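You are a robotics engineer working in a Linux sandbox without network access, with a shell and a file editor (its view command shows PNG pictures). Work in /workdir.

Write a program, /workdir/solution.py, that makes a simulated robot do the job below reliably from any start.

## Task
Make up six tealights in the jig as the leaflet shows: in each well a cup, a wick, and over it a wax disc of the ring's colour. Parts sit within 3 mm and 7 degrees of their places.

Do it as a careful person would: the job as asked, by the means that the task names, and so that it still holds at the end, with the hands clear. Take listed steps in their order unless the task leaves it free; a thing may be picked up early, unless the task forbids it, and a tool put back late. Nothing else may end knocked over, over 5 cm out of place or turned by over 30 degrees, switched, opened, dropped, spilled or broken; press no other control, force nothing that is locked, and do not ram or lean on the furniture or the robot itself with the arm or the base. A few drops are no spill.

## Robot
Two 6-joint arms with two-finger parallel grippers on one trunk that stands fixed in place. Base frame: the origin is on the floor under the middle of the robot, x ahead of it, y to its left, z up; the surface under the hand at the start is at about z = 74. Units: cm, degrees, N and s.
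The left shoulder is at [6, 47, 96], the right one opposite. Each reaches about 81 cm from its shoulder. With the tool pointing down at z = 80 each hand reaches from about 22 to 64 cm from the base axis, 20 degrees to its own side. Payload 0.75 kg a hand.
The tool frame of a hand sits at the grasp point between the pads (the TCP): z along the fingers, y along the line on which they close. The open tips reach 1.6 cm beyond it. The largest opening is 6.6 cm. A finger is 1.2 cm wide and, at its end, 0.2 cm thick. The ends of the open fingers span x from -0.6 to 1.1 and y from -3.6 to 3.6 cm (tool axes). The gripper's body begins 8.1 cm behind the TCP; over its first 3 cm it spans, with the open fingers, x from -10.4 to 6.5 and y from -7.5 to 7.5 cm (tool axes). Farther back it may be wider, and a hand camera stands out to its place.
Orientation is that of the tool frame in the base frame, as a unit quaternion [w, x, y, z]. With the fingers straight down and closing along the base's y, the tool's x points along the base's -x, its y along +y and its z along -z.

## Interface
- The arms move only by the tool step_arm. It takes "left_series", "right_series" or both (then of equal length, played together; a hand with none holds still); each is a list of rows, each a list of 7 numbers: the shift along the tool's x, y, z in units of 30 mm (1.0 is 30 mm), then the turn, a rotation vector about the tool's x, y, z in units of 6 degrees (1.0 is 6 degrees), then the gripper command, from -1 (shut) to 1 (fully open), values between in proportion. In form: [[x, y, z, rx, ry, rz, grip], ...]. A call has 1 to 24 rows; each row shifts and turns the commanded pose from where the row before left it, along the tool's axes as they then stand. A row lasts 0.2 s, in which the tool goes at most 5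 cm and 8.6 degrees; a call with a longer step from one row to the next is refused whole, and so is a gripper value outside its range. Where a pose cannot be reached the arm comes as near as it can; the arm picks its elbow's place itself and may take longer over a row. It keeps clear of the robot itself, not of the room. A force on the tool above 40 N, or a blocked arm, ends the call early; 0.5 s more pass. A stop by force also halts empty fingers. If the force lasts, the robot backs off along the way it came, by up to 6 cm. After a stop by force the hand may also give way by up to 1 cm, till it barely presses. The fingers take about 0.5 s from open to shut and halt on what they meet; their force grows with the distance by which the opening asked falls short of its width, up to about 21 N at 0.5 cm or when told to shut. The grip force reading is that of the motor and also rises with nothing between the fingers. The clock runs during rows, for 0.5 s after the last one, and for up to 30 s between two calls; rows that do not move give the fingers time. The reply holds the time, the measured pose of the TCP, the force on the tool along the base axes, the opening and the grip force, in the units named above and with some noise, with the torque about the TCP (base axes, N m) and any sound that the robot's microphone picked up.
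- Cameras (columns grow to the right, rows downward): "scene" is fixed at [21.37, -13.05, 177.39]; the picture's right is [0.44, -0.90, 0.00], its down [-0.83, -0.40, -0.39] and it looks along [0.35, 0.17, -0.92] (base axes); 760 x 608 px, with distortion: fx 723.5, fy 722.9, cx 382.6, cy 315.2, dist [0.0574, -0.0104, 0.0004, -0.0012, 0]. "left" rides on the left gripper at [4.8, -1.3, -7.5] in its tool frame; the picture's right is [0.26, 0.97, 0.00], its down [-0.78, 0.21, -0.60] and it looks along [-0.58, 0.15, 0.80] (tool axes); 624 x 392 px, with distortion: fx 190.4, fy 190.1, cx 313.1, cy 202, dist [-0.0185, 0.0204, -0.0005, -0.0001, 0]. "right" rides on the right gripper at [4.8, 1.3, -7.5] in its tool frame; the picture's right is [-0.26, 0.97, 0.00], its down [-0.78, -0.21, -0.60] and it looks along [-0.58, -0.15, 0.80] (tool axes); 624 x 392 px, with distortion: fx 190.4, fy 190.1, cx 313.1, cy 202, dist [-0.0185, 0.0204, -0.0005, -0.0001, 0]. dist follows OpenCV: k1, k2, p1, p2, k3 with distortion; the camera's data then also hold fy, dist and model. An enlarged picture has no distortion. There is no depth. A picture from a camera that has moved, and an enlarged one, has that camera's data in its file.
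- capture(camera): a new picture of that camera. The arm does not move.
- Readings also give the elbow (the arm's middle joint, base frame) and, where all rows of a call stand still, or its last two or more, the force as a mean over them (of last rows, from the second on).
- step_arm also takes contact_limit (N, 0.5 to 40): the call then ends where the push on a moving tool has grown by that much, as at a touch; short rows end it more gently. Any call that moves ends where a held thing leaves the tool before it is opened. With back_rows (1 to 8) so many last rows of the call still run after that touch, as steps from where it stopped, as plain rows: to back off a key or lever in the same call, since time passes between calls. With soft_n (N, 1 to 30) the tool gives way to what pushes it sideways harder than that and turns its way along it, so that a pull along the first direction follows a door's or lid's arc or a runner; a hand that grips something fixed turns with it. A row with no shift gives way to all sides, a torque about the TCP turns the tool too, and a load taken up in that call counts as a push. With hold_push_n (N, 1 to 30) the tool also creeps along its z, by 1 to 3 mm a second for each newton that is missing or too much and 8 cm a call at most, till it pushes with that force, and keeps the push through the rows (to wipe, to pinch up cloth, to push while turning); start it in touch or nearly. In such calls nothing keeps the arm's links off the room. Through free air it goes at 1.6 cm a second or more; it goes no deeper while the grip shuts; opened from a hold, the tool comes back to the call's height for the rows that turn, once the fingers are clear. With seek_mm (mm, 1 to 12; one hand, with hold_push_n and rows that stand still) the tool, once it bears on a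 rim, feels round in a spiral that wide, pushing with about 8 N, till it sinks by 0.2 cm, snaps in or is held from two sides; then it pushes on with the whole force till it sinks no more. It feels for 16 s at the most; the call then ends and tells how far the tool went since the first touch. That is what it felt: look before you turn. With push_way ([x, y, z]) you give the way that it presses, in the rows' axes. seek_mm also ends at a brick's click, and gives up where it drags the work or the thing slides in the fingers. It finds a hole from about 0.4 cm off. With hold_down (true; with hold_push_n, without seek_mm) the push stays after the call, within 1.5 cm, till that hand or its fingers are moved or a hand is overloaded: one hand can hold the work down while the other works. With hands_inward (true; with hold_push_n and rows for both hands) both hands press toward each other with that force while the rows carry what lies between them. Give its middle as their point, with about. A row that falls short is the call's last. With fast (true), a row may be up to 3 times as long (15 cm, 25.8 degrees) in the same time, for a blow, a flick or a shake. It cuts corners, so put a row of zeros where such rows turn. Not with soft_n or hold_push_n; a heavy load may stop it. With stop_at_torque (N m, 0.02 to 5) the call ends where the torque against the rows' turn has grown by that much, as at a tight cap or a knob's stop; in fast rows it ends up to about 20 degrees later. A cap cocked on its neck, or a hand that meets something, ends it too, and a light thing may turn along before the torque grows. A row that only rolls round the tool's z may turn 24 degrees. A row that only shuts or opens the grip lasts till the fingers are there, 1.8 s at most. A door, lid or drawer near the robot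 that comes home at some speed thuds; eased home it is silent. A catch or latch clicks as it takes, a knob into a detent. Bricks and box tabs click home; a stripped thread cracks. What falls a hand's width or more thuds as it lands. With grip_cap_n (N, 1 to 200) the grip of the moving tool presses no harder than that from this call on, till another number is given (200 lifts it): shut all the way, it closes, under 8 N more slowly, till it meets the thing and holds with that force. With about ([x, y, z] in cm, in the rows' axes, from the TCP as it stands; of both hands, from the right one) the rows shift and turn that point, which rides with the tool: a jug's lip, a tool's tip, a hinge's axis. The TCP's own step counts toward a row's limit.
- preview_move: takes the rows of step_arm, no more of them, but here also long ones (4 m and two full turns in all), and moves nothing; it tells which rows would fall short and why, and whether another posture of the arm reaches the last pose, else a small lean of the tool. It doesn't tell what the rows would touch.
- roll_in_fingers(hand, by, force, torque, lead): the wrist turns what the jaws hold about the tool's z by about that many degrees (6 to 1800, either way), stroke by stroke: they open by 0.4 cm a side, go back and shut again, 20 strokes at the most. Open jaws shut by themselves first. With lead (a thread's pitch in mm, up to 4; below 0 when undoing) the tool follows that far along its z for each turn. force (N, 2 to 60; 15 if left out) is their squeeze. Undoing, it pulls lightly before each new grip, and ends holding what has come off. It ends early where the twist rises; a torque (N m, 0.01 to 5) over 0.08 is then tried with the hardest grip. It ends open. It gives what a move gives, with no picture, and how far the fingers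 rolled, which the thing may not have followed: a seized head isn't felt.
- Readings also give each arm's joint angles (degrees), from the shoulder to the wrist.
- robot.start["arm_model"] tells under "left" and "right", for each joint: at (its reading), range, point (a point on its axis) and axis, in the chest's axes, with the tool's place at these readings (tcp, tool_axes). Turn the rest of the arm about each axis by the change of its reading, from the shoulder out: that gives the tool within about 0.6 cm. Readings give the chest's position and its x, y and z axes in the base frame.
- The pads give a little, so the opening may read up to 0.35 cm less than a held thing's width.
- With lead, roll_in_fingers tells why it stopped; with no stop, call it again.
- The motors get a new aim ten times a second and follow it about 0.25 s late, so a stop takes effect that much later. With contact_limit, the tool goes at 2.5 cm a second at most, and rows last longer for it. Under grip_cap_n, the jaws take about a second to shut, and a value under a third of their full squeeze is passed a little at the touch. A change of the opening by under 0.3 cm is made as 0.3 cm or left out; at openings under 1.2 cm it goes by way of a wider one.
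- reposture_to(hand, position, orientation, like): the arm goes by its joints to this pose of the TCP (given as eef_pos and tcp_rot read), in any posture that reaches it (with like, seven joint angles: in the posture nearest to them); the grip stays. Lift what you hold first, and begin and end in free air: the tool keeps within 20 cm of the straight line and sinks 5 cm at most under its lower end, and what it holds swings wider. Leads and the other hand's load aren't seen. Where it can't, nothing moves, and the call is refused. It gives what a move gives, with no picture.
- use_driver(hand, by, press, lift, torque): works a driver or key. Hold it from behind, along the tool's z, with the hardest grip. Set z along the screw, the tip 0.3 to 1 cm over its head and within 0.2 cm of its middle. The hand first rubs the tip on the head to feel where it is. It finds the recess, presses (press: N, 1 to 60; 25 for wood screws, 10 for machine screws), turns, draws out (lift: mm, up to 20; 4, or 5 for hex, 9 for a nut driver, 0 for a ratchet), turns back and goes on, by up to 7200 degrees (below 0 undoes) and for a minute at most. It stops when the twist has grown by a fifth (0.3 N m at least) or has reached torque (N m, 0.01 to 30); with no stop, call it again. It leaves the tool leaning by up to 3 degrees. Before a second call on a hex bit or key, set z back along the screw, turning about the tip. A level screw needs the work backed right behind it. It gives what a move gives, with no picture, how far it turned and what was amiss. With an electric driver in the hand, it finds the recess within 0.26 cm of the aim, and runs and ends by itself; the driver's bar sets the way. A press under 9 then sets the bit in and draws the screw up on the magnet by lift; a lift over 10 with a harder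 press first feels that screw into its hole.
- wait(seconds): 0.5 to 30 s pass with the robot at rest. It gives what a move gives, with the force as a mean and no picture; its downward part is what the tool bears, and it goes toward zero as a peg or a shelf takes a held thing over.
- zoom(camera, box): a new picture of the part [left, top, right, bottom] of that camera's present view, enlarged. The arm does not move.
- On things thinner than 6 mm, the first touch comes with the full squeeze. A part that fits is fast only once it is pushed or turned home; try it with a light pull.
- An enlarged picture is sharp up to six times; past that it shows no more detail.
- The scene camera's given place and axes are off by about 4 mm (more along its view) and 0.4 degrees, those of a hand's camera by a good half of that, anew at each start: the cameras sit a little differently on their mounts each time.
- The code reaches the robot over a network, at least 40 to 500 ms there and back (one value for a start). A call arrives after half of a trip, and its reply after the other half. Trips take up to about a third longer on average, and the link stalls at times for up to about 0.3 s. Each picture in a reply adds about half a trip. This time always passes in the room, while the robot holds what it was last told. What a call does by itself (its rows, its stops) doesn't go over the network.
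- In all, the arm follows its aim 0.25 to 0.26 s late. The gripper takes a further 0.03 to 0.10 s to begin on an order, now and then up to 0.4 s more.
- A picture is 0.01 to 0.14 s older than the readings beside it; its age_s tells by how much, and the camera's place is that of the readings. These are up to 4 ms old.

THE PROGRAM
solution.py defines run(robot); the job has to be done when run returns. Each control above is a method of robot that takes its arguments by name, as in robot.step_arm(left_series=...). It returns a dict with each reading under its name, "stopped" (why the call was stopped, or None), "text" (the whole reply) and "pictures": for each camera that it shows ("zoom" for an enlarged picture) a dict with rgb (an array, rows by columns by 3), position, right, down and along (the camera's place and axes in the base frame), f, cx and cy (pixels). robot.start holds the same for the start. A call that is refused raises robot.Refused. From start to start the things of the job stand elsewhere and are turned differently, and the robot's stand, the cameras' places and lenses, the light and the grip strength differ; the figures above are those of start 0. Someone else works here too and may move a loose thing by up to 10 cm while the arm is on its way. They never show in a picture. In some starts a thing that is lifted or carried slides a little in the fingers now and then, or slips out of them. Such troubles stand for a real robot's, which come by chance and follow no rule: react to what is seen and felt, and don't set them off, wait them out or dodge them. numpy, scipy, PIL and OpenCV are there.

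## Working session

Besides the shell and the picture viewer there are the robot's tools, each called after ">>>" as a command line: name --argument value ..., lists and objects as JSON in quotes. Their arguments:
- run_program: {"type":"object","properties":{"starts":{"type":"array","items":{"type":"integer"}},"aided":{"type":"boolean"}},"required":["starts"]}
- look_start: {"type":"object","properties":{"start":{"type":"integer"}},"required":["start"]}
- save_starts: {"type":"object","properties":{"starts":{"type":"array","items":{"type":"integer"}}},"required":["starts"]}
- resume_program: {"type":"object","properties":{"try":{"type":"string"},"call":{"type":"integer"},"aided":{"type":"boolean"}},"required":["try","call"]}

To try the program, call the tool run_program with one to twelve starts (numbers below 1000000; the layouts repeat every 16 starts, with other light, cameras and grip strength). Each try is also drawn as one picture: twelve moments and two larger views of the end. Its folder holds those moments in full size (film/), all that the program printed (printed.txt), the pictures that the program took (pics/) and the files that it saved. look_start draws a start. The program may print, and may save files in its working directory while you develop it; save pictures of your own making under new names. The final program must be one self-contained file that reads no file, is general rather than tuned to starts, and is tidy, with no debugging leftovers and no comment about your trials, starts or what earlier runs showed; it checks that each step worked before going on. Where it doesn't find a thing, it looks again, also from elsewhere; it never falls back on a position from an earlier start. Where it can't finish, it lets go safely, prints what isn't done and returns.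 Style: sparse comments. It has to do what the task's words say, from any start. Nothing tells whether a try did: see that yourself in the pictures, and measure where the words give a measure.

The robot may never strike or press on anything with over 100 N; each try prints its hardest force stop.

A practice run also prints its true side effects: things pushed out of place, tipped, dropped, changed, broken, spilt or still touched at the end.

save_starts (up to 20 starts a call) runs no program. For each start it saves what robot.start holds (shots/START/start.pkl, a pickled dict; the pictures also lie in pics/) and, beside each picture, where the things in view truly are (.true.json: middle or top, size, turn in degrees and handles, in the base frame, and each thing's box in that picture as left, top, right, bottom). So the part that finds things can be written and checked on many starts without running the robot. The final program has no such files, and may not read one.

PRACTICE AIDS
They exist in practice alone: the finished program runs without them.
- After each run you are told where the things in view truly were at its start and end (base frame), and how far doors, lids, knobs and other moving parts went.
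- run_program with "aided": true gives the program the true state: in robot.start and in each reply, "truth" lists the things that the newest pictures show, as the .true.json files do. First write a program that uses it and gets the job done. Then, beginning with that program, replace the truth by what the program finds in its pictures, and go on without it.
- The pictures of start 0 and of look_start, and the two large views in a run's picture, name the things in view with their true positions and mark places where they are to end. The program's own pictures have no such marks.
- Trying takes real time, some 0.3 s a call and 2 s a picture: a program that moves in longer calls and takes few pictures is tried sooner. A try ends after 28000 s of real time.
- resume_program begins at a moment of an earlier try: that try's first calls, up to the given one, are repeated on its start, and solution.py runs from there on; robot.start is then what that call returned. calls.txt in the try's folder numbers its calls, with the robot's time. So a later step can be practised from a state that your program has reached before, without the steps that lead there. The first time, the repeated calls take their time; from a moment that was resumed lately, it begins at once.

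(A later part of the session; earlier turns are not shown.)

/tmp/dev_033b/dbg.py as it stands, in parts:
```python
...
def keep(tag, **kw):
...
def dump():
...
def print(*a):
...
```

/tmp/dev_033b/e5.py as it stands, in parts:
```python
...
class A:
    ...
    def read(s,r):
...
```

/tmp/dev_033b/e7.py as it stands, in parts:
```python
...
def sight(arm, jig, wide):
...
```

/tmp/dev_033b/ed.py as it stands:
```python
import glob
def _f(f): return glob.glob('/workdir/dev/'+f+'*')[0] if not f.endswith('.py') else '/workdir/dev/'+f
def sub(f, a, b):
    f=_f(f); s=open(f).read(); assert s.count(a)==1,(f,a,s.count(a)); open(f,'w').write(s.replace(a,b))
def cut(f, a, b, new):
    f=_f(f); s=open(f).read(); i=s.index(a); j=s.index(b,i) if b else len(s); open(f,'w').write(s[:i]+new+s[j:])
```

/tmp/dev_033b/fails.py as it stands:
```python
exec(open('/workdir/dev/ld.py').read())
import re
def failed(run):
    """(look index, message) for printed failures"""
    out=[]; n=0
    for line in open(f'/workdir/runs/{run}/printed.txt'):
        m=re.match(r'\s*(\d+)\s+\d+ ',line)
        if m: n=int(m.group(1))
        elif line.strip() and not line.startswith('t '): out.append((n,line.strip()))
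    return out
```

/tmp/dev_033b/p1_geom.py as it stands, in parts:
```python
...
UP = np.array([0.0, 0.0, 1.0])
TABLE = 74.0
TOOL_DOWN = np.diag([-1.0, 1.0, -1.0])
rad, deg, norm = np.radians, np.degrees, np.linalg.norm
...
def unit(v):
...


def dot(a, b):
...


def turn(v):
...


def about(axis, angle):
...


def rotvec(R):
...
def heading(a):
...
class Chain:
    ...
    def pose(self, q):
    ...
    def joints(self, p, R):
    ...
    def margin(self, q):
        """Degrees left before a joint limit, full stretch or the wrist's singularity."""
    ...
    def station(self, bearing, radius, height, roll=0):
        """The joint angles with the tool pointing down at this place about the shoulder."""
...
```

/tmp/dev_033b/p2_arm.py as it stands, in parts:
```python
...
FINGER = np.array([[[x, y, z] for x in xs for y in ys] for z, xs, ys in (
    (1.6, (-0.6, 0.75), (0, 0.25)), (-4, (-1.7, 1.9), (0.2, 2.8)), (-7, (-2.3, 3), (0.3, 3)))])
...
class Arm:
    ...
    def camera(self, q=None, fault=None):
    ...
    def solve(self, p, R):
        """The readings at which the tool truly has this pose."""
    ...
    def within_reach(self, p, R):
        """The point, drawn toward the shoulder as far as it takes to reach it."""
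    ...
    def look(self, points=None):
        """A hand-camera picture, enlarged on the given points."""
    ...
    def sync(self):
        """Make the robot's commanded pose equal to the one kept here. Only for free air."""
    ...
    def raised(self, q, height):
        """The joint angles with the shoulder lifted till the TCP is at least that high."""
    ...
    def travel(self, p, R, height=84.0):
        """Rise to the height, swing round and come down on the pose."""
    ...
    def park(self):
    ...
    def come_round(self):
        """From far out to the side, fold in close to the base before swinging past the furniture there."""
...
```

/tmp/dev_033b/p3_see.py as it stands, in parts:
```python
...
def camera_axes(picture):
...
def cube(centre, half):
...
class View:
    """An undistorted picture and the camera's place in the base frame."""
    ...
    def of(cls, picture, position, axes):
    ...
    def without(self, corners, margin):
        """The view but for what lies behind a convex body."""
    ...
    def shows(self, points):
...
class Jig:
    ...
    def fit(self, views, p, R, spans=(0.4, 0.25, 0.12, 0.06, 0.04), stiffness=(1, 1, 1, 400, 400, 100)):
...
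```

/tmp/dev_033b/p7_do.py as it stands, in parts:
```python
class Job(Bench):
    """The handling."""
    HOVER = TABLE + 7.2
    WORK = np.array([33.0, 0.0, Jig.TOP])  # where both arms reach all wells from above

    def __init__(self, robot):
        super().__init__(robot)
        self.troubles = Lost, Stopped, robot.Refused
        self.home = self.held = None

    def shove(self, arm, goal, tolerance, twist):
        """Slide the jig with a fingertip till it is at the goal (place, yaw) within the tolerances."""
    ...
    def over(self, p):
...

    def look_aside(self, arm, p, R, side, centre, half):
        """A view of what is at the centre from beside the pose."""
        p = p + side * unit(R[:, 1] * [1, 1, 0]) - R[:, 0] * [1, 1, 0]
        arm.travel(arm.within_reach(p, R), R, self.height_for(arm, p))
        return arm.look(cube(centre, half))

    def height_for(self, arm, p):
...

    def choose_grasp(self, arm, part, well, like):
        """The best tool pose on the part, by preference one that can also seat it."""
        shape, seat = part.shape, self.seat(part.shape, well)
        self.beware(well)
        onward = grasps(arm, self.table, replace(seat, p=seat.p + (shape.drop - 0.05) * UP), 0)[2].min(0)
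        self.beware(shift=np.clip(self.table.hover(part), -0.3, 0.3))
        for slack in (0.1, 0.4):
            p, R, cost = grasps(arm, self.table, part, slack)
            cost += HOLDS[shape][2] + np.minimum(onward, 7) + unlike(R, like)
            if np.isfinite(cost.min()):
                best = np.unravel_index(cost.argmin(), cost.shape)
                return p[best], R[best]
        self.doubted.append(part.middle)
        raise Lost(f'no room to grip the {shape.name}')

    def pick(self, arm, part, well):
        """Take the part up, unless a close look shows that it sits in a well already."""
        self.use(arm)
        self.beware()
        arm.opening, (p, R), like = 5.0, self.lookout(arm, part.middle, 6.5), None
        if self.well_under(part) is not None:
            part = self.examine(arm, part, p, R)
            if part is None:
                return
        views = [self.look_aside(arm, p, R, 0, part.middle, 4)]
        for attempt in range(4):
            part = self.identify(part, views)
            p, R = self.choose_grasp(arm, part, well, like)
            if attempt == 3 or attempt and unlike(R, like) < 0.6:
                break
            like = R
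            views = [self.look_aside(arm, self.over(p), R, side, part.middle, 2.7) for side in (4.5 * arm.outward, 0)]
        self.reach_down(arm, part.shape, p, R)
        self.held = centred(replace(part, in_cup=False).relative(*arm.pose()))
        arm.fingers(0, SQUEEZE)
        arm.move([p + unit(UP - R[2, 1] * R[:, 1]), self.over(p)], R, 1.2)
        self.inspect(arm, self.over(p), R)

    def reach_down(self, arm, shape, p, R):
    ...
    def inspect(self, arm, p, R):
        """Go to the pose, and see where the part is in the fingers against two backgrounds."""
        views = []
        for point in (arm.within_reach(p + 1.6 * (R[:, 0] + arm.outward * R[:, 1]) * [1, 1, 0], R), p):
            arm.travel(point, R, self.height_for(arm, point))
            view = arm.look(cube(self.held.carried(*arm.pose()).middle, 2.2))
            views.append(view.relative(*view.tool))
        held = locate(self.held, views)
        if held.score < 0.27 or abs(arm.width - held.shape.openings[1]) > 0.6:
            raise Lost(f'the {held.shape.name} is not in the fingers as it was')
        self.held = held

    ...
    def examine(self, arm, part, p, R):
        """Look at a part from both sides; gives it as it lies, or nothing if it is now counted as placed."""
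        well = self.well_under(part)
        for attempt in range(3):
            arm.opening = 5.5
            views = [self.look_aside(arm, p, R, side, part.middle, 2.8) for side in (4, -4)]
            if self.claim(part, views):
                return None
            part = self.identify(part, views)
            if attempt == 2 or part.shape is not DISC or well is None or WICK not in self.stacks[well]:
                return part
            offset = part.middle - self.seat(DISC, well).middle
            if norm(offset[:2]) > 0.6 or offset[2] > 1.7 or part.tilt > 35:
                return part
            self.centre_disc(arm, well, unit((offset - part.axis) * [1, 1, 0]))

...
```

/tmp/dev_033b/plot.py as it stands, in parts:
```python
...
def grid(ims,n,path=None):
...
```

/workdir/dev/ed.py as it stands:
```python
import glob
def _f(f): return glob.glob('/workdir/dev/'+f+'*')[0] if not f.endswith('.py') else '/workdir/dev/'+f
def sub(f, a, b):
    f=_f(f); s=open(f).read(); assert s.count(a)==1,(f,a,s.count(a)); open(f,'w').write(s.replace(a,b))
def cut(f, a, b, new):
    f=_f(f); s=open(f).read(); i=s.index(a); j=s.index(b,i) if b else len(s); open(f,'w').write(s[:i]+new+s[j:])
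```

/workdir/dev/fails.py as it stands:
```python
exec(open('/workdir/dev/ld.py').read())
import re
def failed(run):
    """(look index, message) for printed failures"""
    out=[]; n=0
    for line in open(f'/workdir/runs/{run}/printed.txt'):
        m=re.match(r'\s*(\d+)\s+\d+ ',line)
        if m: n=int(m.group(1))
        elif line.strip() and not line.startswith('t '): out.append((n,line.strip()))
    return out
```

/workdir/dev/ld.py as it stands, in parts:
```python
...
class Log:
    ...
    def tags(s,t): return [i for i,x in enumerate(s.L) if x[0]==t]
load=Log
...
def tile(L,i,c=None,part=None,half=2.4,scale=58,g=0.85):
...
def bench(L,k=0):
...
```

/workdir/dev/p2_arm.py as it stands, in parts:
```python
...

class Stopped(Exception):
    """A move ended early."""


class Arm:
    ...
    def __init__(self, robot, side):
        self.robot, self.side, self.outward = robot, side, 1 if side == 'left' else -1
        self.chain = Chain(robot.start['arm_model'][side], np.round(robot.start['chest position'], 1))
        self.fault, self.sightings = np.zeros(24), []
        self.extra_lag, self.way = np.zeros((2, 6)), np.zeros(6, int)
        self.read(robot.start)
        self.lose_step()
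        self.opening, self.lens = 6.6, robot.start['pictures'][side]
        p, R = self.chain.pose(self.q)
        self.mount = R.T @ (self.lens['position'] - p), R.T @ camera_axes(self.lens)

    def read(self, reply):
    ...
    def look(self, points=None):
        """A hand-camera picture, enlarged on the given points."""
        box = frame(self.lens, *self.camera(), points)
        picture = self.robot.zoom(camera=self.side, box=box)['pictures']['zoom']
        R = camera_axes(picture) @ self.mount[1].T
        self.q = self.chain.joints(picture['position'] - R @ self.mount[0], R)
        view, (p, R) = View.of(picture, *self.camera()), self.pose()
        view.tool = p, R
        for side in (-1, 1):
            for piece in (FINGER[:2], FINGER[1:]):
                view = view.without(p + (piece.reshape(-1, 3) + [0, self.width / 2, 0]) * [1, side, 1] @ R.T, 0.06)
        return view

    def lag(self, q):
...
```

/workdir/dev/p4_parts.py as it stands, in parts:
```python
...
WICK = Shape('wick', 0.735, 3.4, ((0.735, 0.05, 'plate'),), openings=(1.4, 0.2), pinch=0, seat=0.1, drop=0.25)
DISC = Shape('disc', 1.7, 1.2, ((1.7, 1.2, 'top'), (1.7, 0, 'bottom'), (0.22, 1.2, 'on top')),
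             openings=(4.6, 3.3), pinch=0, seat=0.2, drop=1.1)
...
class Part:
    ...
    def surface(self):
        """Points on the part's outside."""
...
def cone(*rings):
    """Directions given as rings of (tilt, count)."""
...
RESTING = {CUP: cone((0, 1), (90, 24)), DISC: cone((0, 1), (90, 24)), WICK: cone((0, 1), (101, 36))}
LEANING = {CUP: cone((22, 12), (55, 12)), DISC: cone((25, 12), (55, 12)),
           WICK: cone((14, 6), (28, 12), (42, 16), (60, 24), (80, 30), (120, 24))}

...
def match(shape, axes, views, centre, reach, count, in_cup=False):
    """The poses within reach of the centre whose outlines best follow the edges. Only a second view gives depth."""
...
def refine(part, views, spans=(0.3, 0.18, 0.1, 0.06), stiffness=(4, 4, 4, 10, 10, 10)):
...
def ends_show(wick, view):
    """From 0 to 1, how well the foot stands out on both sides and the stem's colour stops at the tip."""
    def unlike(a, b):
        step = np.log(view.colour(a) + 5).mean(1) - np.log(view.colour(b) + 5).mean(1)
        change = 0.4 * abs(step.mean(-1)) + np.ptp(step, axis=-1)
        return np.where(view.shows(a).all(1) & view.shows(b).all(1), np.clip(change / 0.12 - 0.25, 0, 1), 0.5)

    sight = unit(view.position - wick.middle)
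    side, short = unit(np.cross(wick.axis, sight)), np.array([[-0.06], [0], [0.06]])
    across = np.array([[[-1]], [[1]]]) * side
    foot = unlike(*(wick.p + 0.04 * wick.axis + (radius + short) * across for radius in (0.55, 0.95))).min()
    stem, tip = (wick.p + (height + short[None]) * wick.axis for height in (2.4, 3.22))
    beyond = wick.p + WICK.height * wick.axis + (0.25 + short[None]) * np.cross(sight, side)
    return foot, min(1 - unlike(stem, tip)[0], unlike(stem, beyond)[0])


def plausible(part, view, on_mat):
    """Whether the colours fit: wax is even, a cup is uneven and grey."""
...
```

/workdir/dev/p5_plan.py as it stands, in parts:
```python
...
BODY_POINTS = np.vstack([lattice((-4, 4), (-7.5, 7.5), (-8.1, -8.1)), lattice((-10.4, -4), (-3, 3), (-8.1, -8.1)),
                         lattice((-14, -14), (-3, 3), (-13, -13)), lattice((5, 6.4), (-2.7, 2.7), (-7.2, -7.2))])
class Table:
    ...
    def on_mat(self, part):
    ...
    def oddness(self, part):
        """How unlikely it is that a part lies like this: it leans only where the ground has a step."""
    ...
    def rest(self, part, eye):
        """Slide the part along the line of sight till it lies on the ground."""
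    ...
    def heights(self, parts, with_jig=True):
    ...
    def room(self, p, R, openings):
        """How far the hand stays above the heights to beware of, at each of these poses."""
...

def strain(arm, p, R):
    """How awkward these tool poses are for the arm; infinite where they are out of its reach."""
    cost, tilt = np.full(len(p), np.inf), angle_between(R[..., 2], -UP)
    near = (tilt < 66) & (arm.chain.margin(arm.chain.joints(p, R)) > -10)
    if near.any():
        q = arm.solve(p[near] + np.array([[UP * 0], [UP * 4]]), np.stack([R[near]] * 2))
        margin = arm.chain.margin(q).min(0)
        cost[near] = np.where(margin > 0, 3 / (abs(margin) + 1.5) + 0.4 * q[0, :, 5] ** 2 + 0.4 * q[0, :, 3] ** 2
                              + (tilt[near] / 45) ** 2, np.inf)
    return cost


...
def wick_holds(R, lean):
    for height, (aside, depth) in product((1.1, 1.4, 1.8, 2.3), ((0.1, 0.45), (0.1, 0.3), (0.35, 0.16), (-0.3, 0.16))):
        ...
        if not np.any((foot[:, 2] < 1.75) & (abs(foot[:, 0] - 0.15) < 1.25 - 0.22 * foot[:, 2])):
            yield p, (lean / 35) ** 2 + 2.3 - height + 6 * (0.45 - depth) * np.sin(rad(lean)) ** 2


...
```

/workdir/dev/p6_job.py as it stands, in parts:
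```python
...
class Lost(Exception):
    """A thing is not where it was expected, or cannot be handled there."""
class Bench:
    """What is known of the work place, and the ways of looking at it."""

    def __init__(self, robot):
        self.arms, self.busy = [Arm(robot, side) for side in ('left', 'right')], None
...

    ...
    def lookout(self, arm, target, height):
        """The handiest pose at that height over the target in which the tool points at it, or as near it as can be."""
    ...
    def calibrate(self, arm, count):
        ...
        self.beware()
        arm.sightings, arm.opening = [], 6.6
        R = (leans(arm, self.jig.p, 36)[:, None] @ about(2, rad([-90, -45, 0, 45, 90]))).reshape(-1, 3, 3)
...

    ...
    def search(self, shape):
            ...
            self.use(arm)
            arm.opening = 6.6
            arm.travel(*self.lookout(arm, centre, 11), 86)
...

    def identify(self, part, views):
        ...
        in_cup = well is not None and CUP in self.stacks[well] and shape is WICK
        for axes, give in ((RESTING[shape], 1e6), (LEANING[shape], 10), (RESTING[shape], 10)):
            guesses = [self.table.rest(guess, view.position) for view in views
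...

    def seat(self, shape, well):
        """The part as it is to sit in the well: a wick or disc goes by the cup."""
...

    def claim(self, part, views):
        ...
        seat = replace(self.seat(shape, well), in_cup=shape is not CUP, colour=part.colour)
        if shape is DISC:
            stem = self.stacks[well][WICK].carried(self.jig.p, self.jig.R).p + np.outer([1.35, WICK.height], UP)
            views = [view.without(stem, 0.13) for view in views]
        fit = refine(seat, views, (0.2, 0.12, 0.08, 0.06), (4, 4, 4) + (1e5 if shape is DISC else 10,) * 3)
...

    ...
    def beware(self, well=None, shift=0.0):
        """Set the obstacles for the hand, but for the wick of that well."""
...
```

View /workdir/pics/a.png

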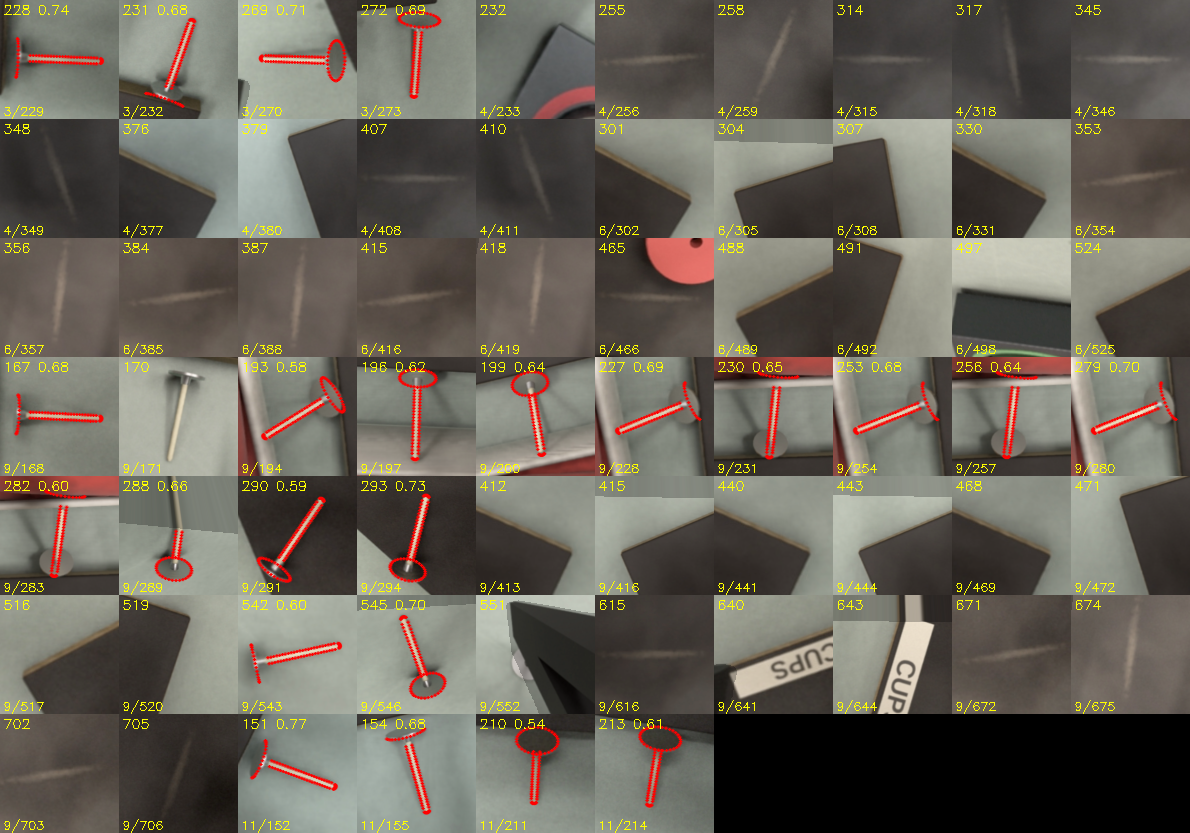

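```bash
cd /workdir && cat > /tmp/t23.py <<'EOF'
exec(open('/workdir/dev/fails.py').read())
ims=[]
for st,i,ks,old,fits in pickle.load(open('/tmp/cands.pkl','rb')):
    if (st,i) not in ((3,232),(9,171),(9,552)): continue
    L=load('033_start%d'%st); T=bench(L,-1).table; views=[L[k]['v'] for k in ks]; print(st,i,[v.position for v in views])
    fits=[Part(WICK,*f) for f in fits]
    for f in fits: print('  ',f,[bool(plausible(f,v,T.on_mat(f))) for v in views],np.mean([ends_show(f,v) for v in views],0),'%.2f'%T.oddness(f))
    f=max(fits[:3],key=lambda f:f.score)
    for k in ks: ims+=[tile(L,k,part=f,half=2.6,scale=58),tile(L,k,c=f.middle,half=2.6,scale=58)]
grid(ims,4,'/workdir/pics/a.png')
EOF
python3 /tmp/t23.py
```

```text
3 232 [array([64.85, 44.35, 85.81]), array([64.64, 43.76, 85.9 ])]
   <wick [65.93 35.72 75.71] t101@87 s0.47> [True, True] [0.9  0.82] 0.14
   <wick [65.64 34.77 74.57] t101@-166 s0.26> [False, False] [0.12 0.29] 0.14
   <wick [65.3  34.48 74.68] t101@177 s0.22> [False, False] [0.22 0.84] 0.12
   <wick [65.85 36.1  76.46] t133@82 s0.71> [True, True] [0.47 0.98] 0.15
   <wick [66.22 39.   74.14] t67@-95 s0.59> [True, True] [0. 0.] 0.20
   <wick [66.09 39.33 75.31] t77@-93 s0.50> [True, True] [0. 0.] 0.21
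   <wick [66.02 35.68 75.05] t86@89 s0.52> [True, True] [0.36 0.91] 0.15
   <wick [66.47 37.12 71.71] t41@-99 s0.43> [True, True] [0. 0.] 0.53
   <wick [65.99 36.24 76.75] t114@-174 s0.23> [False, False] [0. 0.] 0.25
9 171 [array([55.04, 40.29, 89.88]), array([59.62, 39.98, 90.03])]
   <wick [60.72 35.06 75.15] t101@-176 s0.42> [False, False] [0.08 0.48] 0.03
   <wick [58.09 35.48 76.44] t101@-3 s0.46> [False, False] [0.02 0.26] 0.28
   <wick [61.35 35.19 75.53] t101@-176 s0.52> [False, False] [0.26 0.11] 0.10
   <wick [57.2  34.31 73.06] t82@4 s0.39> [False, False] [0.01 0.31] 0.47
   <wick [57.9  34.26 73.15] t86@4 s0.44> [False, False] [0.25 0.32] 0.46
   <wick [57.94 35.15 75.58] t87@3 s0.54> [False, False] [0.1  0.38] 0.14
   <wick [57.85 35.65 76.95] t107@-6 s0.47> [False, False] [0.21 0.28] 0.48
   <wick [57.56 35.93 76.87] t98@-8 s0.42> [False, False] [0.14 0.65] 0.52
   <wick [61.49 35.   74.92] t92@-179 s0.43> [False, False] [0.31 0.35] 0.15
9 552 [array([ 31.42, -14.02,  89.89]), array([ 35.85, -20.83,  89.67])]
   <wick [ 32.29 -20.16  71.94] t0@-26 s0.34> [True, True] [0.5 0.5] 0.35
   <wick [ 32.28 -18.17  75.44] t0@-156 s0.04> [True, False] [0.25 0.5 ] 0.23
   <wick [ 31.7  -20.83  74.14] t101@42 s0.11> [False, False] [0.   0.03] 0.06
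   <wick [ 32.19 -20.23  72.07] t19@62 s0.20> [False, False] [0.25 0.75] 0.52
   <wick [ 32.16 -19.91  72.78] t17@-6 s0.22> [False, False] [0.5  0.75] 0.38
   <wick [ 32.53 -20.32  71.7 ] t28@97 s0.10> [False, False] [0.   0.75] 0.62
   <wick [ 32.74 -18.93  71.76] t22@-89 s0.11> [False, False] [0.  0.7] 0.59
   <wick [ 32.98 -19.93  71.76] t9@122 s-0.00> [True, False] [0.  0.5] 0.56
   <wick [ 31.97 -19.98  73.74] t31@99 s0.18> [False, False] [0.25 0.75] 0.22
```

View /workdir/pics/a.png

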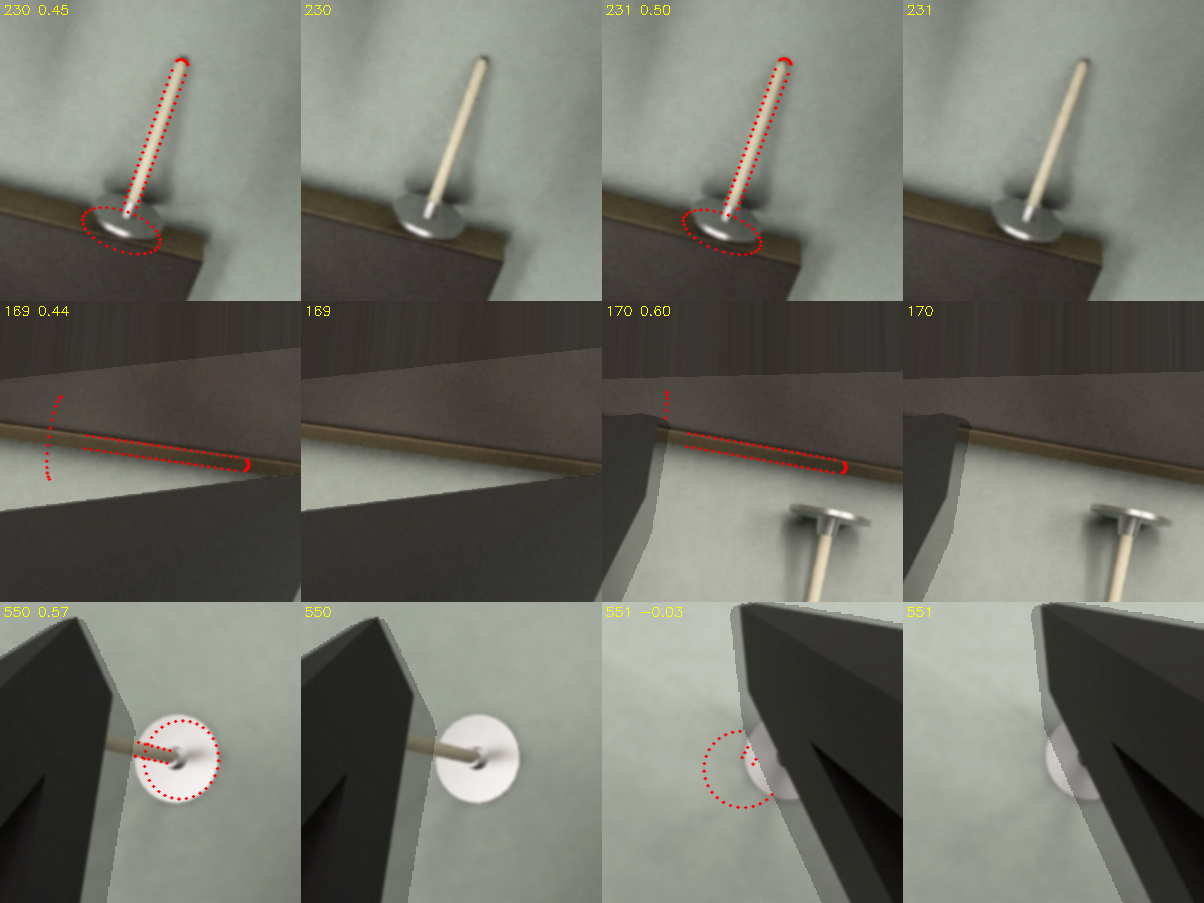

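```bash
cd /workdir && cat > /tmp/ed4.py <<'EOF'
exec(open('/workdir/dev/ed.py').read())
# fingers' shadow shared by real and imagined views
sub('p2_arm','''        view, (p, R) = View.of(picture, *self.camera()), self.pose()
        view.tool = p, R
        for side in (-1, 1):
            for piece in (FINGER[:2], FINGER[1:]):
                view = view.without(p + (piece.reshape(-1, 3) + [0, self.width / 2, 0]) * [1, side, 1] @ R.T, 0.06)
        return view
''','''        return past_fingers(View.of(picture, *self.camera()), *self.pose(), self.width)
''')
sub('p2_arm','''        self.opening, self.lens = 6.6, robot.start['pictures'][side]
        p, R = self.chain.pose(self.q)
        self.mount = R.T @ (self.lens['position'] - p), R.T @ camera_axes(self.lens)
''','''        self.opening, self.lens = OPEN, robot.start['pictures'][side]
        p, R = self.chain.pose(self.q)
        self.mount = R.T @ (self.lens['position'] - p), R.T @ camera_axes(self.lens)
        self.sight = past_fingers(View.of(self.lens, *self.mount), np.zeros(3), np.eye(3), OPEN)
''')
sub('p2_arm','''

class Stopped(''','''OPEN = 6.6


def past_fingers(view, p, R, width):
    for side, piece in product((-1, 1), (FINGER[:2], FINGER[1:])):
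        view = view.without(p + (piece.reshape(-1, 3) + [0, width / 2, 0]) * [1, side, 1] @ R.T, 0.06)
    return replace(view, tool=(p, R))


class Stopped(''')
sub('p4_parts','''    """From 0 to 1, how well the foot stands out on both sides and the stem's colour stops at the tip."""
    def unlike(a, b):''','''    """From 0 to 1, how well the foot stands out on both sides and the stem's colour stops at the tip."""
    def differ(a, b):''')
sub('p4_parts','foot = unlike(*(','foot = differ(*(')
sub('p4_parts','return foot, min(1 - unlike(stem, tip)[0], unlike(stem, beyond)[0])','return (foot + min(1 - differ(stem, tip)[0], differ(stem, beyond)[0])) / 2')
sub('p4_parts','''WICK: cone((14, 6), (28, 12), (42, 16), (60, 24), (80, 30), (120, 24))}''','''WICK: cone(*((tilt, int(34 * np.sin(rad(tilt)))) for tilt in (12, 24, 35, 46, 57, 68, 79, 90, 112, 124)))}''')
cut('p6_job','''        for axes, give in ((RESTING[shape], 1e6)''','''    def seat(''','''        for axes, count, gives in ((RESTING[shape], 3, (1e6, 10)), (LEANING[shape], 6, (10,))):
            guesses = match(shape, axes, views, part.middle, 2.5, count, in_cup)
            if count == 3:
                guesses += [self.table.rest(match(shape, axes, [view], part.middle, 2.5, 1, in_cup)[0], view.position)
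                            for view in views]
            fits += [refine(guess, views, (0.2, 0.15, 0.1, 0.06), (4, 4, 4, give, give, 10))
                     for guess, give in product(guesses, gives)]
        fits = [fit for fit in fits
                if fit.score > 0.45 and any(plausible(fit, view, self.table.on_mat(fit)) for view in views)]
        if not fits:
            self.doubted.append(part.middle)
            raise Lost(f'no {shape.name} there')
        return replace(max(fits, key=lambda fit: self.merit(fit, views)), colour=part.colour)

    def merit(self, part, views):
        ends = np.mean([ends_show(part, view) for view in views]) if part.shape is WICK else 1
        return part.score - 0.3 * (1 - ends) - self.table.oddness(part)

    def look_twice(self, arm, part, p, R):
        """Views of a part past the open fingers, from two places to either side of the pose."""
        self.table.beware(self.table.heights(self.loose + self.placed + [part]))
        side = unit(R[:, 1] * [1, 1, 0])
        steps = np.array(list(product(np.arange(-7, 8), (-4, -2.5, -1, 0.5, 2), (0, 2))))
        places, turned = p + steps @ [side, np.cross(UP, side), UP], np.tile(R, (len(steps), 1, 1))
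        seen = arm.sight.shows((np.vstack([part.surface()[::3], cube(part.middle, 1.3)]) - places[:, None]) @ R)
        cost = 10 * (1 - seen.mean(1)) + 0.02 * dot(steps, steps) + 0.2 * abs(steps[:, 1] + 1) \\
            + 5 * np.maximum(1 - self.table.room(places, turned, [OPEN]), 0) + 100 * ~within_limits(arm, places, turned)
        cost = cost + cost[:, None] + 0.6 * np.maximum(7 - abs(steps[:, 0] - steps[:, :1]), 0)
        arm.opening, views = OPEN, []
        for place in sorted(places[list(np.unravel_index(cost.argmin(), cost.shape))], key=lambda a: -norm(a - p)):
            self.go(arm, place, R)
            views.append(arm.look(cube(part.middle, 3.2)))
        return views

    def go(self, arm, p, R):
        """Move on at hovering height, or higher for a long way or a turn."""
        here, turned = arm.pose()
        arm.travel(p, R, self.HOVER + 3 * (norm(here - p) > 10 or norm(rotvec(R @ turned.T)) > 0.3))

''')
sub('p6_job','''    """What is known of the work place, and the ways of looking at it."""
''','''    """What is known of the work place, and the ways of looking at it."""
    HOVER = TABLE + 7.2
''')
sub('p7_do','''    HOVER = TABLE + 7.2
''','')
cut('p7_do','''    def look_aside(''','''    def choose_grasp(''','')
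cut('p7_do','''        arm.opening, (p, R), like = 5.0''','''        self.reach_down(arm, part.shape, p, R)
        self.held''','''        (above, looking), like = self.lookout(arm, part.middle, 6), None
        for _ in range(4):
            part = self.examine(arm, part, above, looking)
            if part is None:
                return
            p, R = self.choose_grasp(arm, part, well, like)
            if unlike(R, looking) < 0.6:
                break
            above, looking, like = self.over(p), R, R
''')
sub('p7_do','''            arm.opening = 5.5
            views = [self.look_aside(arm, p, R, side, part.middle, 2.8) for side in (4, -4)]
''','''            views = self.look_twice(arm, part, p, R)
''')
sub('p7_do','''            arm.travel(point, R, self.height_for(arm, point))
''','''            self.go(arm, point, R)
''')
sub('p7_do','''            if shape is DISC:
                views = [self.look_aside(arm, above, R, side, seat.p + 1.5 * UP, 2) for side in (4, -4)]
''','''            views = []
            for side in (4, -4) * (shape is DISC):
                self.go(arm, arm.within_reach(above + (side * R[:, 1] - R[:, 0]) * [1, 1, 0], R), R)
                views.append(arm.look(cube(seat.p + 1.5 * UP, 2)))
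''')
sub('p5_plan','''            yield p, (lean / 35) ** 2 + 2.3 - height + 6 * (0.45 - depth) * np.sin(rad(lean)) ** 2''',
'''            yield p, (lean / 35) ** 2 + 2.3 - height + 6 * (0.45 - depth) * np.sin(rad(lean)) ** 2 + 5 * abs(aside - 0.15)''')
sub('p5_plan','''def strain(arm, p, R):''','''def within_limits(arm, p, R):
    return (arm.chain.margin(arm.solve(p, R)) > -2) & clear_of_trunk(arm, p, R)


def clear_of_trunk(arm, p, R):
    wrist = p - arm.chain.hand * R[..., 2]
    return (wrist[..., 0] > 21) | (wrist[..., 2] > 97)


def strain(arm, p, R):''')
sub('p5_plan','near = (tilt < 66) & (arm','near = (tilt < 66) & clear_of_trunk(arm, p, R) & (arm')
EOF
python3 /tmp/ed4.py; sed -i 's/6\.6\]/OPEN]/g; s/opening = 6\.6/opening = OPEN/; s/= \[\], 6\.6/= [], OPEN/' dev/p6_job.py dev/p7_do.py; grep -n "6\.6" dev/p[2-7]*.py; grep -l preview dev/e*.py; cat > dev/e17.py <<'EOF'
def run(robot):
  try:
    job=Job(robot); rng=np.random.default_rng(0); rows=[]
    for arm in job.arms: arm.come_round(); arm.park()
    for arm in job.arms:
        arm.travel(*arm.pose(arm.chain.station(-arm.outward*30,38,92))); arm.sync(); n=0
        while n<170:
            p=np.array([rng.uniform(20,42),arm.outward*rng.uniform(-12,50),rng.uniform(75,84)])
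            t,az=rad(rng.uniform(10,66)),rng.uniform(-np.pi,np.pi)
            R=turn(t*heading(az))@about(2,rng.uniform(-np.pi,np.pi))@TOOL_DOWN
            q=arm.chain.joints(p,R); w=p-arm.chain.hand*R[:,2]
            if arm.chain.margin(q)<3 or w[0]>27: continue
            path=np.linspace(arm.command,arm.raised(q,p[2]+10),10)[1:].tolist()+[q]
            (a,A),series=arm.sent,[]
            for b,B in zip(*arm.chain.pose(np.array(path))):
                series.append([*(A.T@(b-a)/3),*(deg(rotvec(A.T@B))/6),1.0]); a,A=b,B
            try: text=robot.preview_move(**{arm.side+'_series':np.array(series).tolist()})['text']
            except robot.Refused as e: text='REFUSED '+str(e)
            rows.append((arm.side,p,R,q,w,text)); n+=1
            if n<4: print(p,w,text[:400])
        arm.park()
    keep('probe',rows=tuple(rows))
  finally: dump()
EOF
./build.sh e17
```

```text
dev/p2_arm.py:8:OPEN = 6.6
dev/p3_see.py:165:    WELLS = np.array([[x, y, 0] for x in (-6.6, 0, 6.6) for y in (-3.3, 3.3)])
```

>>> run_program --starts '[0]'

```text
start 0: the program ran to its end; ended at 56 s after 354 calls; force stops 0; side effects: none; picture: runs/034_start0/film.png
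truly, at the start (base frame, cm): tealight jig middle [51.5, 10.4, 75.1], turned 149.0 degrees; tealight cup middle [49.9, 42.9, 75.6], turned -16.0 degrees; wick middle [51.6, 28.5, 76.6], turned 142.0 degrees; cream wax disc middle [65.7, -9.0, 75.5], turned -43.0 degrees; tealight cup middle [68.1, 40.0, 75.4], turned 56.0 degrees; wick middle [59.3, 34.8, 76.6], turned -136.0 degrees; red wax disc middle [68.5, -26.6, 75.2], turned -125.0 degrees; tealight cup middle [47.3, 27.0, 75.6], turned 90.0 degrees; wick middle [62.1, 30.3, 76.6], turned 153.0 degrees; green wax disc middle [53.2, -26.4, 75.5], turned 153.0 degrees; tealight cup middle [56.3, 46.0, 75.3], turned -52.0 degrees; wick middle [59.0, -12.1, 76.6], turned 144.0 degrees; red wax disc middle [60.4, -27.0, 75.5], turned 160.0 degrees; tealight cup middle [67.9, 28.3, 75.5], turned 71.0 degrees; wick middle [56.5, -9.0, 76.6], turned -58.0 degrees; green wax disc middle [51.9, -7.9, 75.5], turned 34.0 degrees
truly, at the end (base frame, cm): tealight jig middle [51.5, 10.4, 75.1], turned 149.0 degrees; tealight cup middle [49.9, 42.9, 75.6], turned -16.0 degrees; wick middle [51.6, 28.5, 76.6], turned 142.0 degrees; cream wax disc middle [65.7, -9.0, 75.5], turned -43.0 degrees; tealight cup middle [68.1, 40.0, 75.4], turned 56.0 degrees; wick middle [59.3, 34.8, 76.6], turned -136.0 degrees; red wax disc middle [68.5, -26.6, 75.2], turned -125.0 degrees; tealight cup middle [47.3, 27.0, 75.6], turned 90.0 degrees; wick middle [62.1, 30.3, 76.6], turned 153.0 degrees; green wax disc middle [53.2, -26.4, 75.5], turned 153.0 degrees; tealight cup middle [56.3, 46.0, 75.3], turned -52.0 degrees; wick middle [59.0, -12.1, 76.6], turned 144.0 degrees; red wax disc middle [60.4, -27.0, 75.5], turned 160.0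 degrees; tealight cup middle [67.9, 28.3, 75.5], turned 71.0 degrees; wick middle [56.5, -9.0, 76.6], turned -58.0 degrees; green wax disc middle [51.9, -7.9, 75.5], turned 34.0 degrees
[33.07  8.95 78.52] [15.98 11.42 88.55] left hand would fall short: row 10 (row 10: the arm would meet the robot's body; short by 0.4 cm and 1.0 degrees; another posture of the arm reaches the last pose)
[27.39 -2.68 79.05] [11.24 -0.71 90.62] left hand would fall short: row 10 (row 10: the arm would meet the robot's body; short by 7.4 cm and 7.0 degrees; no clear posture reaches the last pose from here)
[23.27 48.3  83.01] [21.2  31.87 94.16] left hand would fall short: row 10 (row 10: the arm would meet the robot's body; short by 3.6 cm and 12.0 degrees; no clear posture reaches the last pose from here; it does with the tool turned by [1.0, 8.0, 12.0] degrees about the base axes)
[ 26.19 -18.87  79.4 ] [ 19.78 -18.02  98.3 ] every row is in reach
[ 30.06 -29.7   78.61] [ 23.16 -18.22  93.42] every row is in reach
[ 23.32 -18.24  80.94] [ 23.91 -29.79  97.23] every row is in reach
```

```bash
cd /workdir && cat > /tmp/t24.py <<'EOF'
exec(open('/workdir/dev/ld.py').read())
L=load('034_start0'); rows=L.L[L.tags('probe')[0]][1]['rows']
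import collections
print(collections.Counter(r[5][:12] for r in rows))
ims=[]
def canvas(xr,yr,t):
    im=np.full((420,420,3),255,np.uint8); cv2.putText(im,t,(5,14),0,.45,(0,0,0))
    f=lambda x,y:(int((x-xr[0])/(xr[1]-xr[0])*420),int(420-(y-yr[0])/(yr[1]-yr[0])*420))
    for x in range(int(xr[0]),int(xr[1])+1):
        if x%5==0: cv2.line(im,f(x,yr[0]),f(x,yr[1]),(220,220,220)); cv2.putText(im,str(x),(f(x,0)[0],415),0,.35,(0,0,0))
    for y in range(int(yr[0]),int(yr[1])+1):
        if y%5==0: cv2.line(im,f(xr[0],y),f(xr[1],y),(220,220,220)); cv2.putText(im,str(y),(2,f(0,y)[1]),0,.35,(0,0,0))
    return im,f
pts=np.array([[x,y,z] for x in (-10.4,6.5) for y in (-7.5,7.5) for z in (-8.1,-11)])
a,fa=canvas((0,30),(80,106),'wrist x,z'); b,fb=canvas((0,30),(-25,65),'wrist x,|y|'); c,fc=canvas((5,35),(70,100),'camera/body min x, z')
for side,p,R,q,w,text in rows:
    bad='body' in text; col=(0,0,255) if bad else (0,160,0) if 'every' in text else (255,0,0); s=1 if side=='left' else -1
    cv2.circle(a,fa(w[0],w[2]),3,col,-1); cv2.circle(b,fb(w[0],w[1]*s),3,col,-1)
    P=p+BODY_POINTS@R.T; k=np.argmin(np.maximum(P[:,0]-17,P[:,2]-87)); cv2.circle(c,fc(P[k,0],P[k,2]),3,col,-1)
    if bad and (w[0]>21 or w[2]>97): print(side,p,w,deg(q).round(),P[k],text[60:110])
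grid([a,b,c],3,'/workdir/pics/a.png')
EOF
python3 /tmp/t24.py
```

```text
Counter({'every row is': 171, 'left hand wo': 97, 'right hand w': 72})
left [23.27 48.3  83.01] [21.2  31.87 94.16] [ -45.   63. -138.   46.   66.   12.] [14.76 40.29 84.12] et the robot's body; short by 3.6 cm and 12.0 degr
left [21.48 35.94 82.39] [11.22 33.02 99.27] [ -70.   86. -151.   59.   38.  -41.] [11.78 29.88 85.02] et the robot's body; short by 3.6 cm and 10.0 degr
left [20.76 49.2  82.36] [ 25.5   52.55 101.46] [  16.   83. -139.   -7.   50.  108.] [19.4  56.63 88.91] et the robot's body; short by 2.7 cm and 8.0 degre
left [21.84 28.79 81.45] [11.9  31.26 98.6 ] [ -69.   81. -147.   80.   25. -112.] [12.36 30.63 84.08] et the robot's body; short by 2.2 cm and 5.0 degre
left [21.09  4.52 75.6 ] [22.48  0.48 95.11] [-70.  34. -71.   0.  65.  43.] [13.19  2.2  83.97] et the robot's body; short by 8.2 cm and 9.0 degre
left [21.63 44.84 76.34] [22.6  50.02 95.6 ] [  10.   71. -148.  -39.   23.  -13.] [14.19 48.37 84.16] et the robot's body; short by 7.3 cm and 17.0 degr
left [22.62 38.71 78.11] [23.71 53.69 91.28] [  21.   56. -142.  -63.   50.   10.] [14.76 43.95 85.09] et the robot's body; short by 4.6 cm and 13.0 degr
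left [20.75 -3.74 82.49] [22.47 11.11 95.74] [ -65.   48.  -99. -100.   23.  -66.] [15.04  5.03 85.62] et the robot's body; short by 2.1 cm and 2.0 degre
left [21.07 28.68 83.72] [ 25.76  28.97 103.13] [ -42.   77. -126.  -13.   51.   64.] [20.98 35.49 91.04] et the robot's body; short by 0.9 cm and 2.0 degre
left [21.14 44.32 80.19] [25.39 45.01 99.69] [  -6.   80. -142.   -5.   40.   63.] [18.16 47.91 88.09] et the robot's body; short by 3.4 cm and 9.0 degre
left [21.85 25.58 81.04] [26.6  33.65 98.68] [ -33.   71. -132.  -49.   39.  133.] [17.55 33.03 87.95] et the robot's body; short by 0.6 cm and 1.0 degre
left [33.24 11.64 75.08] [21.85 10.22 91.42] [-67.  41. -97.  59.  40.  67.] [14.32  8.45 77.5 ] et the robot's body; short by 5.1 cm and 6.0 degre
left [21.77 36.56 80.15] [22.47 41.45 99.5 ] [ -19.   83. -146.  -32.   28.  150.] [16.21 43.32 87.  ] et the robot's body; short by 2.5 cm and 6.0 degre
left [20.48 49.44 77.67] [23.77 38.23 93.86] [ -26.   63. -142.   38.   44.   14.] [14.56 43.   84.4 ] et the robot's body; short by 7.3 cm and 20.0 degr
left [21.71 26.73 83.07] [ 13.38  20.94 100.27] [ -74.   71. -126.   37.   52.  -17.] [12.13 20.48 85.73] et the robot's body; short by 2.2 cm and 5.0 degre
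left [21.96 33.17 79.  ] [21.47 28.15 98.32] [ -51.   70. -132.   16.   40.  -45.] [15.49 25.62 85.24] et the robot's body; short by 1.6 cm and 3.0 degre
left [23.12 40.69 78.65] [23.79 47.73 97.33] [   2.   75. -146.  -44.   30.    4.] [15.56 46.72 85.31] et the robot's body; short by 0.9 cm and 2.0 degre
left [21.44 26.28 82.33] [18.35 16.68 99.57] [ -68.   62. -114.   21.   64.  -11.] [14.72 17.17 85.43] et the robot's body; short by 2.6 cm and 5.0 degre
left [20.41 14.94 83.29] [ 16.47  11.55 102.58] [ -74.   61. -103.   17.   55.  129.] [11.57  9.67 88.95] et the robot's body; short by 1.3 cm and 2.0 degre
left [20.06 25.29 81.8 ] [ 13.18  25.59 100.55] [ -71.   78. -135.   39.   31.   -0.] [ 9.49 23.46 86.59] et the robot's body; short by 4.6 cm and 10.0 degr
left [21.75 38.35 77.16] [26.1  52.04 91.04] [  14.   54. -139.  -54.   49. -157.] [15.44 46.55 82.7 ] et the robot's body; short by 2.8 cm and 7.0 degre
left [23.3  32.39 80.  ] [21.98 50.35 88.64] [  12.   47. -146.  -87.   64.   26.] [14.85 38.9  83.9 ] et the robot's body; short by 4.4 cm and 12.0 degr
left [21.79 -1.7  81.35] [ 23.88  -5.03 100.93] [-71.  29. -48.  -3.  82. -16.] [18.07 -9.54 88.67] et the robot's body; short by 1.9 cm and 2.0 degre
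left [24.98  2.87 78.35] [19.44  4.88 97.43] [-72.  44. -86.  22.  40. 158.] [14.59  4.11 83.68] et the robot's body; short by 2.7 cm and 3.0 degre
left [22.81 41.14 80.9 ] [16.69 32.98 98.08] [ -53.   78. -146.   48.   42.  -67.] [14.04 33.87 83.74] et the robot's body; short by 2.3 cm and 6.0 degre
left [20.13  0.96 80.74] [11.58  4.07 98.52] [-83.  47. -89.  37.  42. 156.] [ 9.75  5.3  84.09] et the robot's body; short by 5.8 cm and 7.0 degre
left [21.06 -6.02 80.78] [ 18.19  -9.51 100.23] [-78.  21. -34.  10.  85. -11.] [ 14.56 -13.76  86.74] et the robot's body; short by 4.6 cm and 4.0 degre
left [23.07 33.21 76.1 ] [23.27 46.88 90.66] [  -0.   54. -145.  -91.   43.  -67.] [10.7  46.92 81.24] et the robot's body; short by 12.2 cm and 27.0 deg
left [21.04 23.22 82.22] [24.95 38.35 94.65] [ -25.   65. -140.  -88.   50.  154.] [15.43 33.19 84.86] et the robot's body; short by 2.2 cm and 5.0 degre
left [22.71 -5.6  82.53] [ 18.38  -7.66 101.92] [-77.  27. -43.  14.  78.  20.] [ 16.31 -16.    88.35] et the robot's body; short by 0.8 cm and 1.0 degre
left [22.1  21.98 82.96] [ 9.78 24.37 98.5 ] [ -81.   72. -135.   75.   38. -113.] [12.34 23.8  84.2 ] et the robot's body; short by 1.2 cm and 2.0 degre
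left [24.25 16.26 81.46] [18.05 11.83 99.92] [ -71.   57. -104.   27.   53.  -31.] [15.79 10.88 86.09] et the robot's body; short by 1.0 cm and 2.0 degre
left [21.27 28.84 76.98] [22.59 46.22 86.73] [  -3.   41. -143.  -95.   61.  -97.] [11.02 36.24 81.78] et the robot's body; short by 9.0 cm and 21.0 degr
left [21.22  1.47 75.51] [26.48 16.94 87.  ] [ -56.   37. -104. -109.   44.  141.] [16.1  11.7  78.16] et the robot's body; short by 7.9 cm and 9.0 degre
left [22.2  -4.2  81.99] [ 18.83  -2.32 101.59] [ -75.   38.  -64.   10.   56. -133.] [15.01 -6.99 88.36] et the robot's body; short by 1.4 cm and 1.0 degre
right [ 21.91 -35.27  81.68] [ 22.5  -28.45 100.45] [  48.   74. -131.  -15.   51.  -51.] [ 15.54 -24.39  86.55] eet the robot's body; short by 1.0 cm and 2.0 degr
right [21.94 -9.5  77.54] [19.28 -6.79 97.15] [ 72.  47. -91. -13.  51.  95.] [14.16 -9.56 83.83] eet the robot's body; short by 2.1 cm and 3.0 degr
right [ 32.49 -28.35  75.75] [ 24.98 -14.86  88.41] [  59.   39. -102.  -46.   67. -117.] [ 14.5  -24.96  81.96] eet the robot's body; short by 0.4 cm and 1.0 degr
right [20.15 -1.03 83.48] [ 18.65   6.6  101.88] [ 77.  30. -48.  -9.  93.  18.] [15.16  8.66 87.85] eet the robot's body; short by 2.7 cm and 3.0 degr
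right [20.33 -7.72 82.33] [ 12.4   -6.03 100.59] [ 81.  52. -93. -30.  55. 153.] [12.06 -3.68 86.24] eet the robot's body; short by 3.7 cm and 5.0 degr
right [ 20.78 -15.24  79.38] [21.57 -5.99 97.07] [ 69.  44. -87.  -8.  74.  15.] [14.73 -7.87 84.95] eet the robot's body; short by 5.8 cm and 8.0 degr
right [ 24.09 -45.45  80.1 ] [ 22.47 -32.2   94.95] [  42.   64. -137.  -43.   53. -109.] [ 12.79 -39.35  84.31] eet the robot's body; short by 4.3 cm and 12.0 deg
right [ 21.59 -41.21  76.79] [ 23.44 -31.53  94.16] [  42.   61. -135.  -26.   44.   98.] [ 15.43 -36.41  83.05] eet the robot's body; short by 1.8 cm and 4.0 degr
right [ 24.29 -33.66  81.3 ] [ 15.09 -27.88  98.06] [  65.   74. -139.  -53.   43.    3.] [ 13.3  -30.34  83.77] eet the robot's body; short by 2.6 cm and 6.0 degr
right [21.25  7.68 82.26] [14.18  1.71 99.96] [ 80.  39. -70. -27.  41. 138.] [11.24  2.58 85.69] eet the robot's body; short by 2.9 cm and 3.0 degr
right [ 22.5  -32.03  77.17] [ 21.51 -41.02  94.97] [  21.   69. -148.   96.   24. -144.] [ 13.74 -36.8   83.36] eet the robot's body; short by 4.9 cm and 10.0 deg
right [ 23.79 -40.62  81.55] [ 23.12 -57.01  92.94] [ -30.   60. -141.   57.   60.  150.] [ 15.15 -47.88  84.79] eet the robot's body; short by 3.3 cm and 10.0 deg
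right [25.48 -5.9  77.03] [21.66 -1.91 96.22] [ 71.  38. -76. -16.  60. 144.] [15.6  -4.1  83.12] eet the robot's body; short by 0.6 cm and 1.0 degr
right [ 21.07 -41.69  78.33] [ 22.52 -38.07  97.92] [  28.   76. -144.  -14.   32.  -58.] [ 14.99 -37.2   86.21] eet the robot's body; short by 5.4 cm and 13.0 deg
right [21.15  1.76 77.2 ] [21.4   7.02 96.46] [ 74.  22. -44.  -3.  83. 108.] [14.4   4.86 83.9 ] eet the robot's body; short by 4.9 cm and 5.0 degr
right [ 22.65 -24.7   81.6 ] [ 18.09 -23.38 101.  ] [  63.   73. -127.  -24.   36. -139.] [ 13.1  -21.19  87.46] eet the robot's body; short by 0.9 cm and 2.0 degr
right [22.42 -0.91 76.91] [23.57  4.49 96.1 ] [ 71.  26. -52.  -2.  80. -26.] [14.91  4.21 84.34] eet the robot's body; short by 4.9 cm and 5.0 degr
right [ 21.94 -23.6   77.04] [ 24.19 -34.96  93.32] [  34.   60. -137.   94.   33. -143.] [ 15.06 -31.41  82.49] eet the robot's body; short by 5.1 cm and 9.0 degr
right [ 20.94 -20.33  76.2 ] [22.04 -2.67 85.46] [ 70.  24. -74. -15. 101.   4.] [ 13.08 -13.57  81.7 ] eet the robot's body; short by 8.9 cm and 15.0 deg
right [ 23.45 -33.16  79.96] [ 24.01 -47.81  93.53] [  -3.   63. -145.   78.   48.   24.] [ 15.51 -40.86  83.91] eet the robot's body; short by 1.4 cm and 4.0 degr
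right [ 20.05 -33.04  77.75] [ 23.27 -45.67  92.88] [   4.   61. -146.   75.   42. -110.] [ 14.61 -39.72  82.84] eet the robot's body; short by 3.6 cm and 9.0 degr
right [ 26.63 -15.31  77.19] [25.62 -5.34 94.47] [ 65.  38. -81. -16.  74. -88.] [13.91 -2.47 84.06] eet the robot's body; short by 1.0 cm and 1.0 degr
right [22.53 -6.12 80.88] [14.02 -1.62 98.38] [ 80.  43. -81. -30.  65. -96.] [ 9.35 -4.22 83.22] eet the robot's body; short by 1.4 cm and 2.0 degr
right [26.27 -1.82 77.34] [22.72 -5.56 96.64] [ 68.  43. -85. -10.  34.  -1.] [16.75 -5.23 83.32] eet the robot's body; short by 0.6 cm and 1.0 degr
right [ 26.05 -39.62  81.03] [ 17.95 -36.85  99.07] [  40.   84. -149.  -65.   24.  -87.] [ 13.04 -37.18  83.77] eet the robot's body; short by 8.4 cm and 19.0 deg
right [ 23.94 -38.86  77.58] [ 21.57 -55.02  89.07] [ -27.   49. -144.   75.   53. -141.] [ 15.12 -42.85  84.22] eet the robot's body; short by 2.5 cm and 7.0 degr
right [ 20.32 -39.63  83.88] [ 18.6  -47.87 101.99] [  -4.  100. -153.   40.   40.  131.] [ 17.5  -50.39  87.65]  meet the robot's body; short by 0.5 cm and 6.0 de
right [ 21.38 -37.3   81.78] [ 12.24 -33.27  99.08] [  66.   85. -151.  -55.   38.  137.] [ 14.02 -31.23  84.79] eet the robot's body; short by 5.2 cm and 15.0 deg
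```

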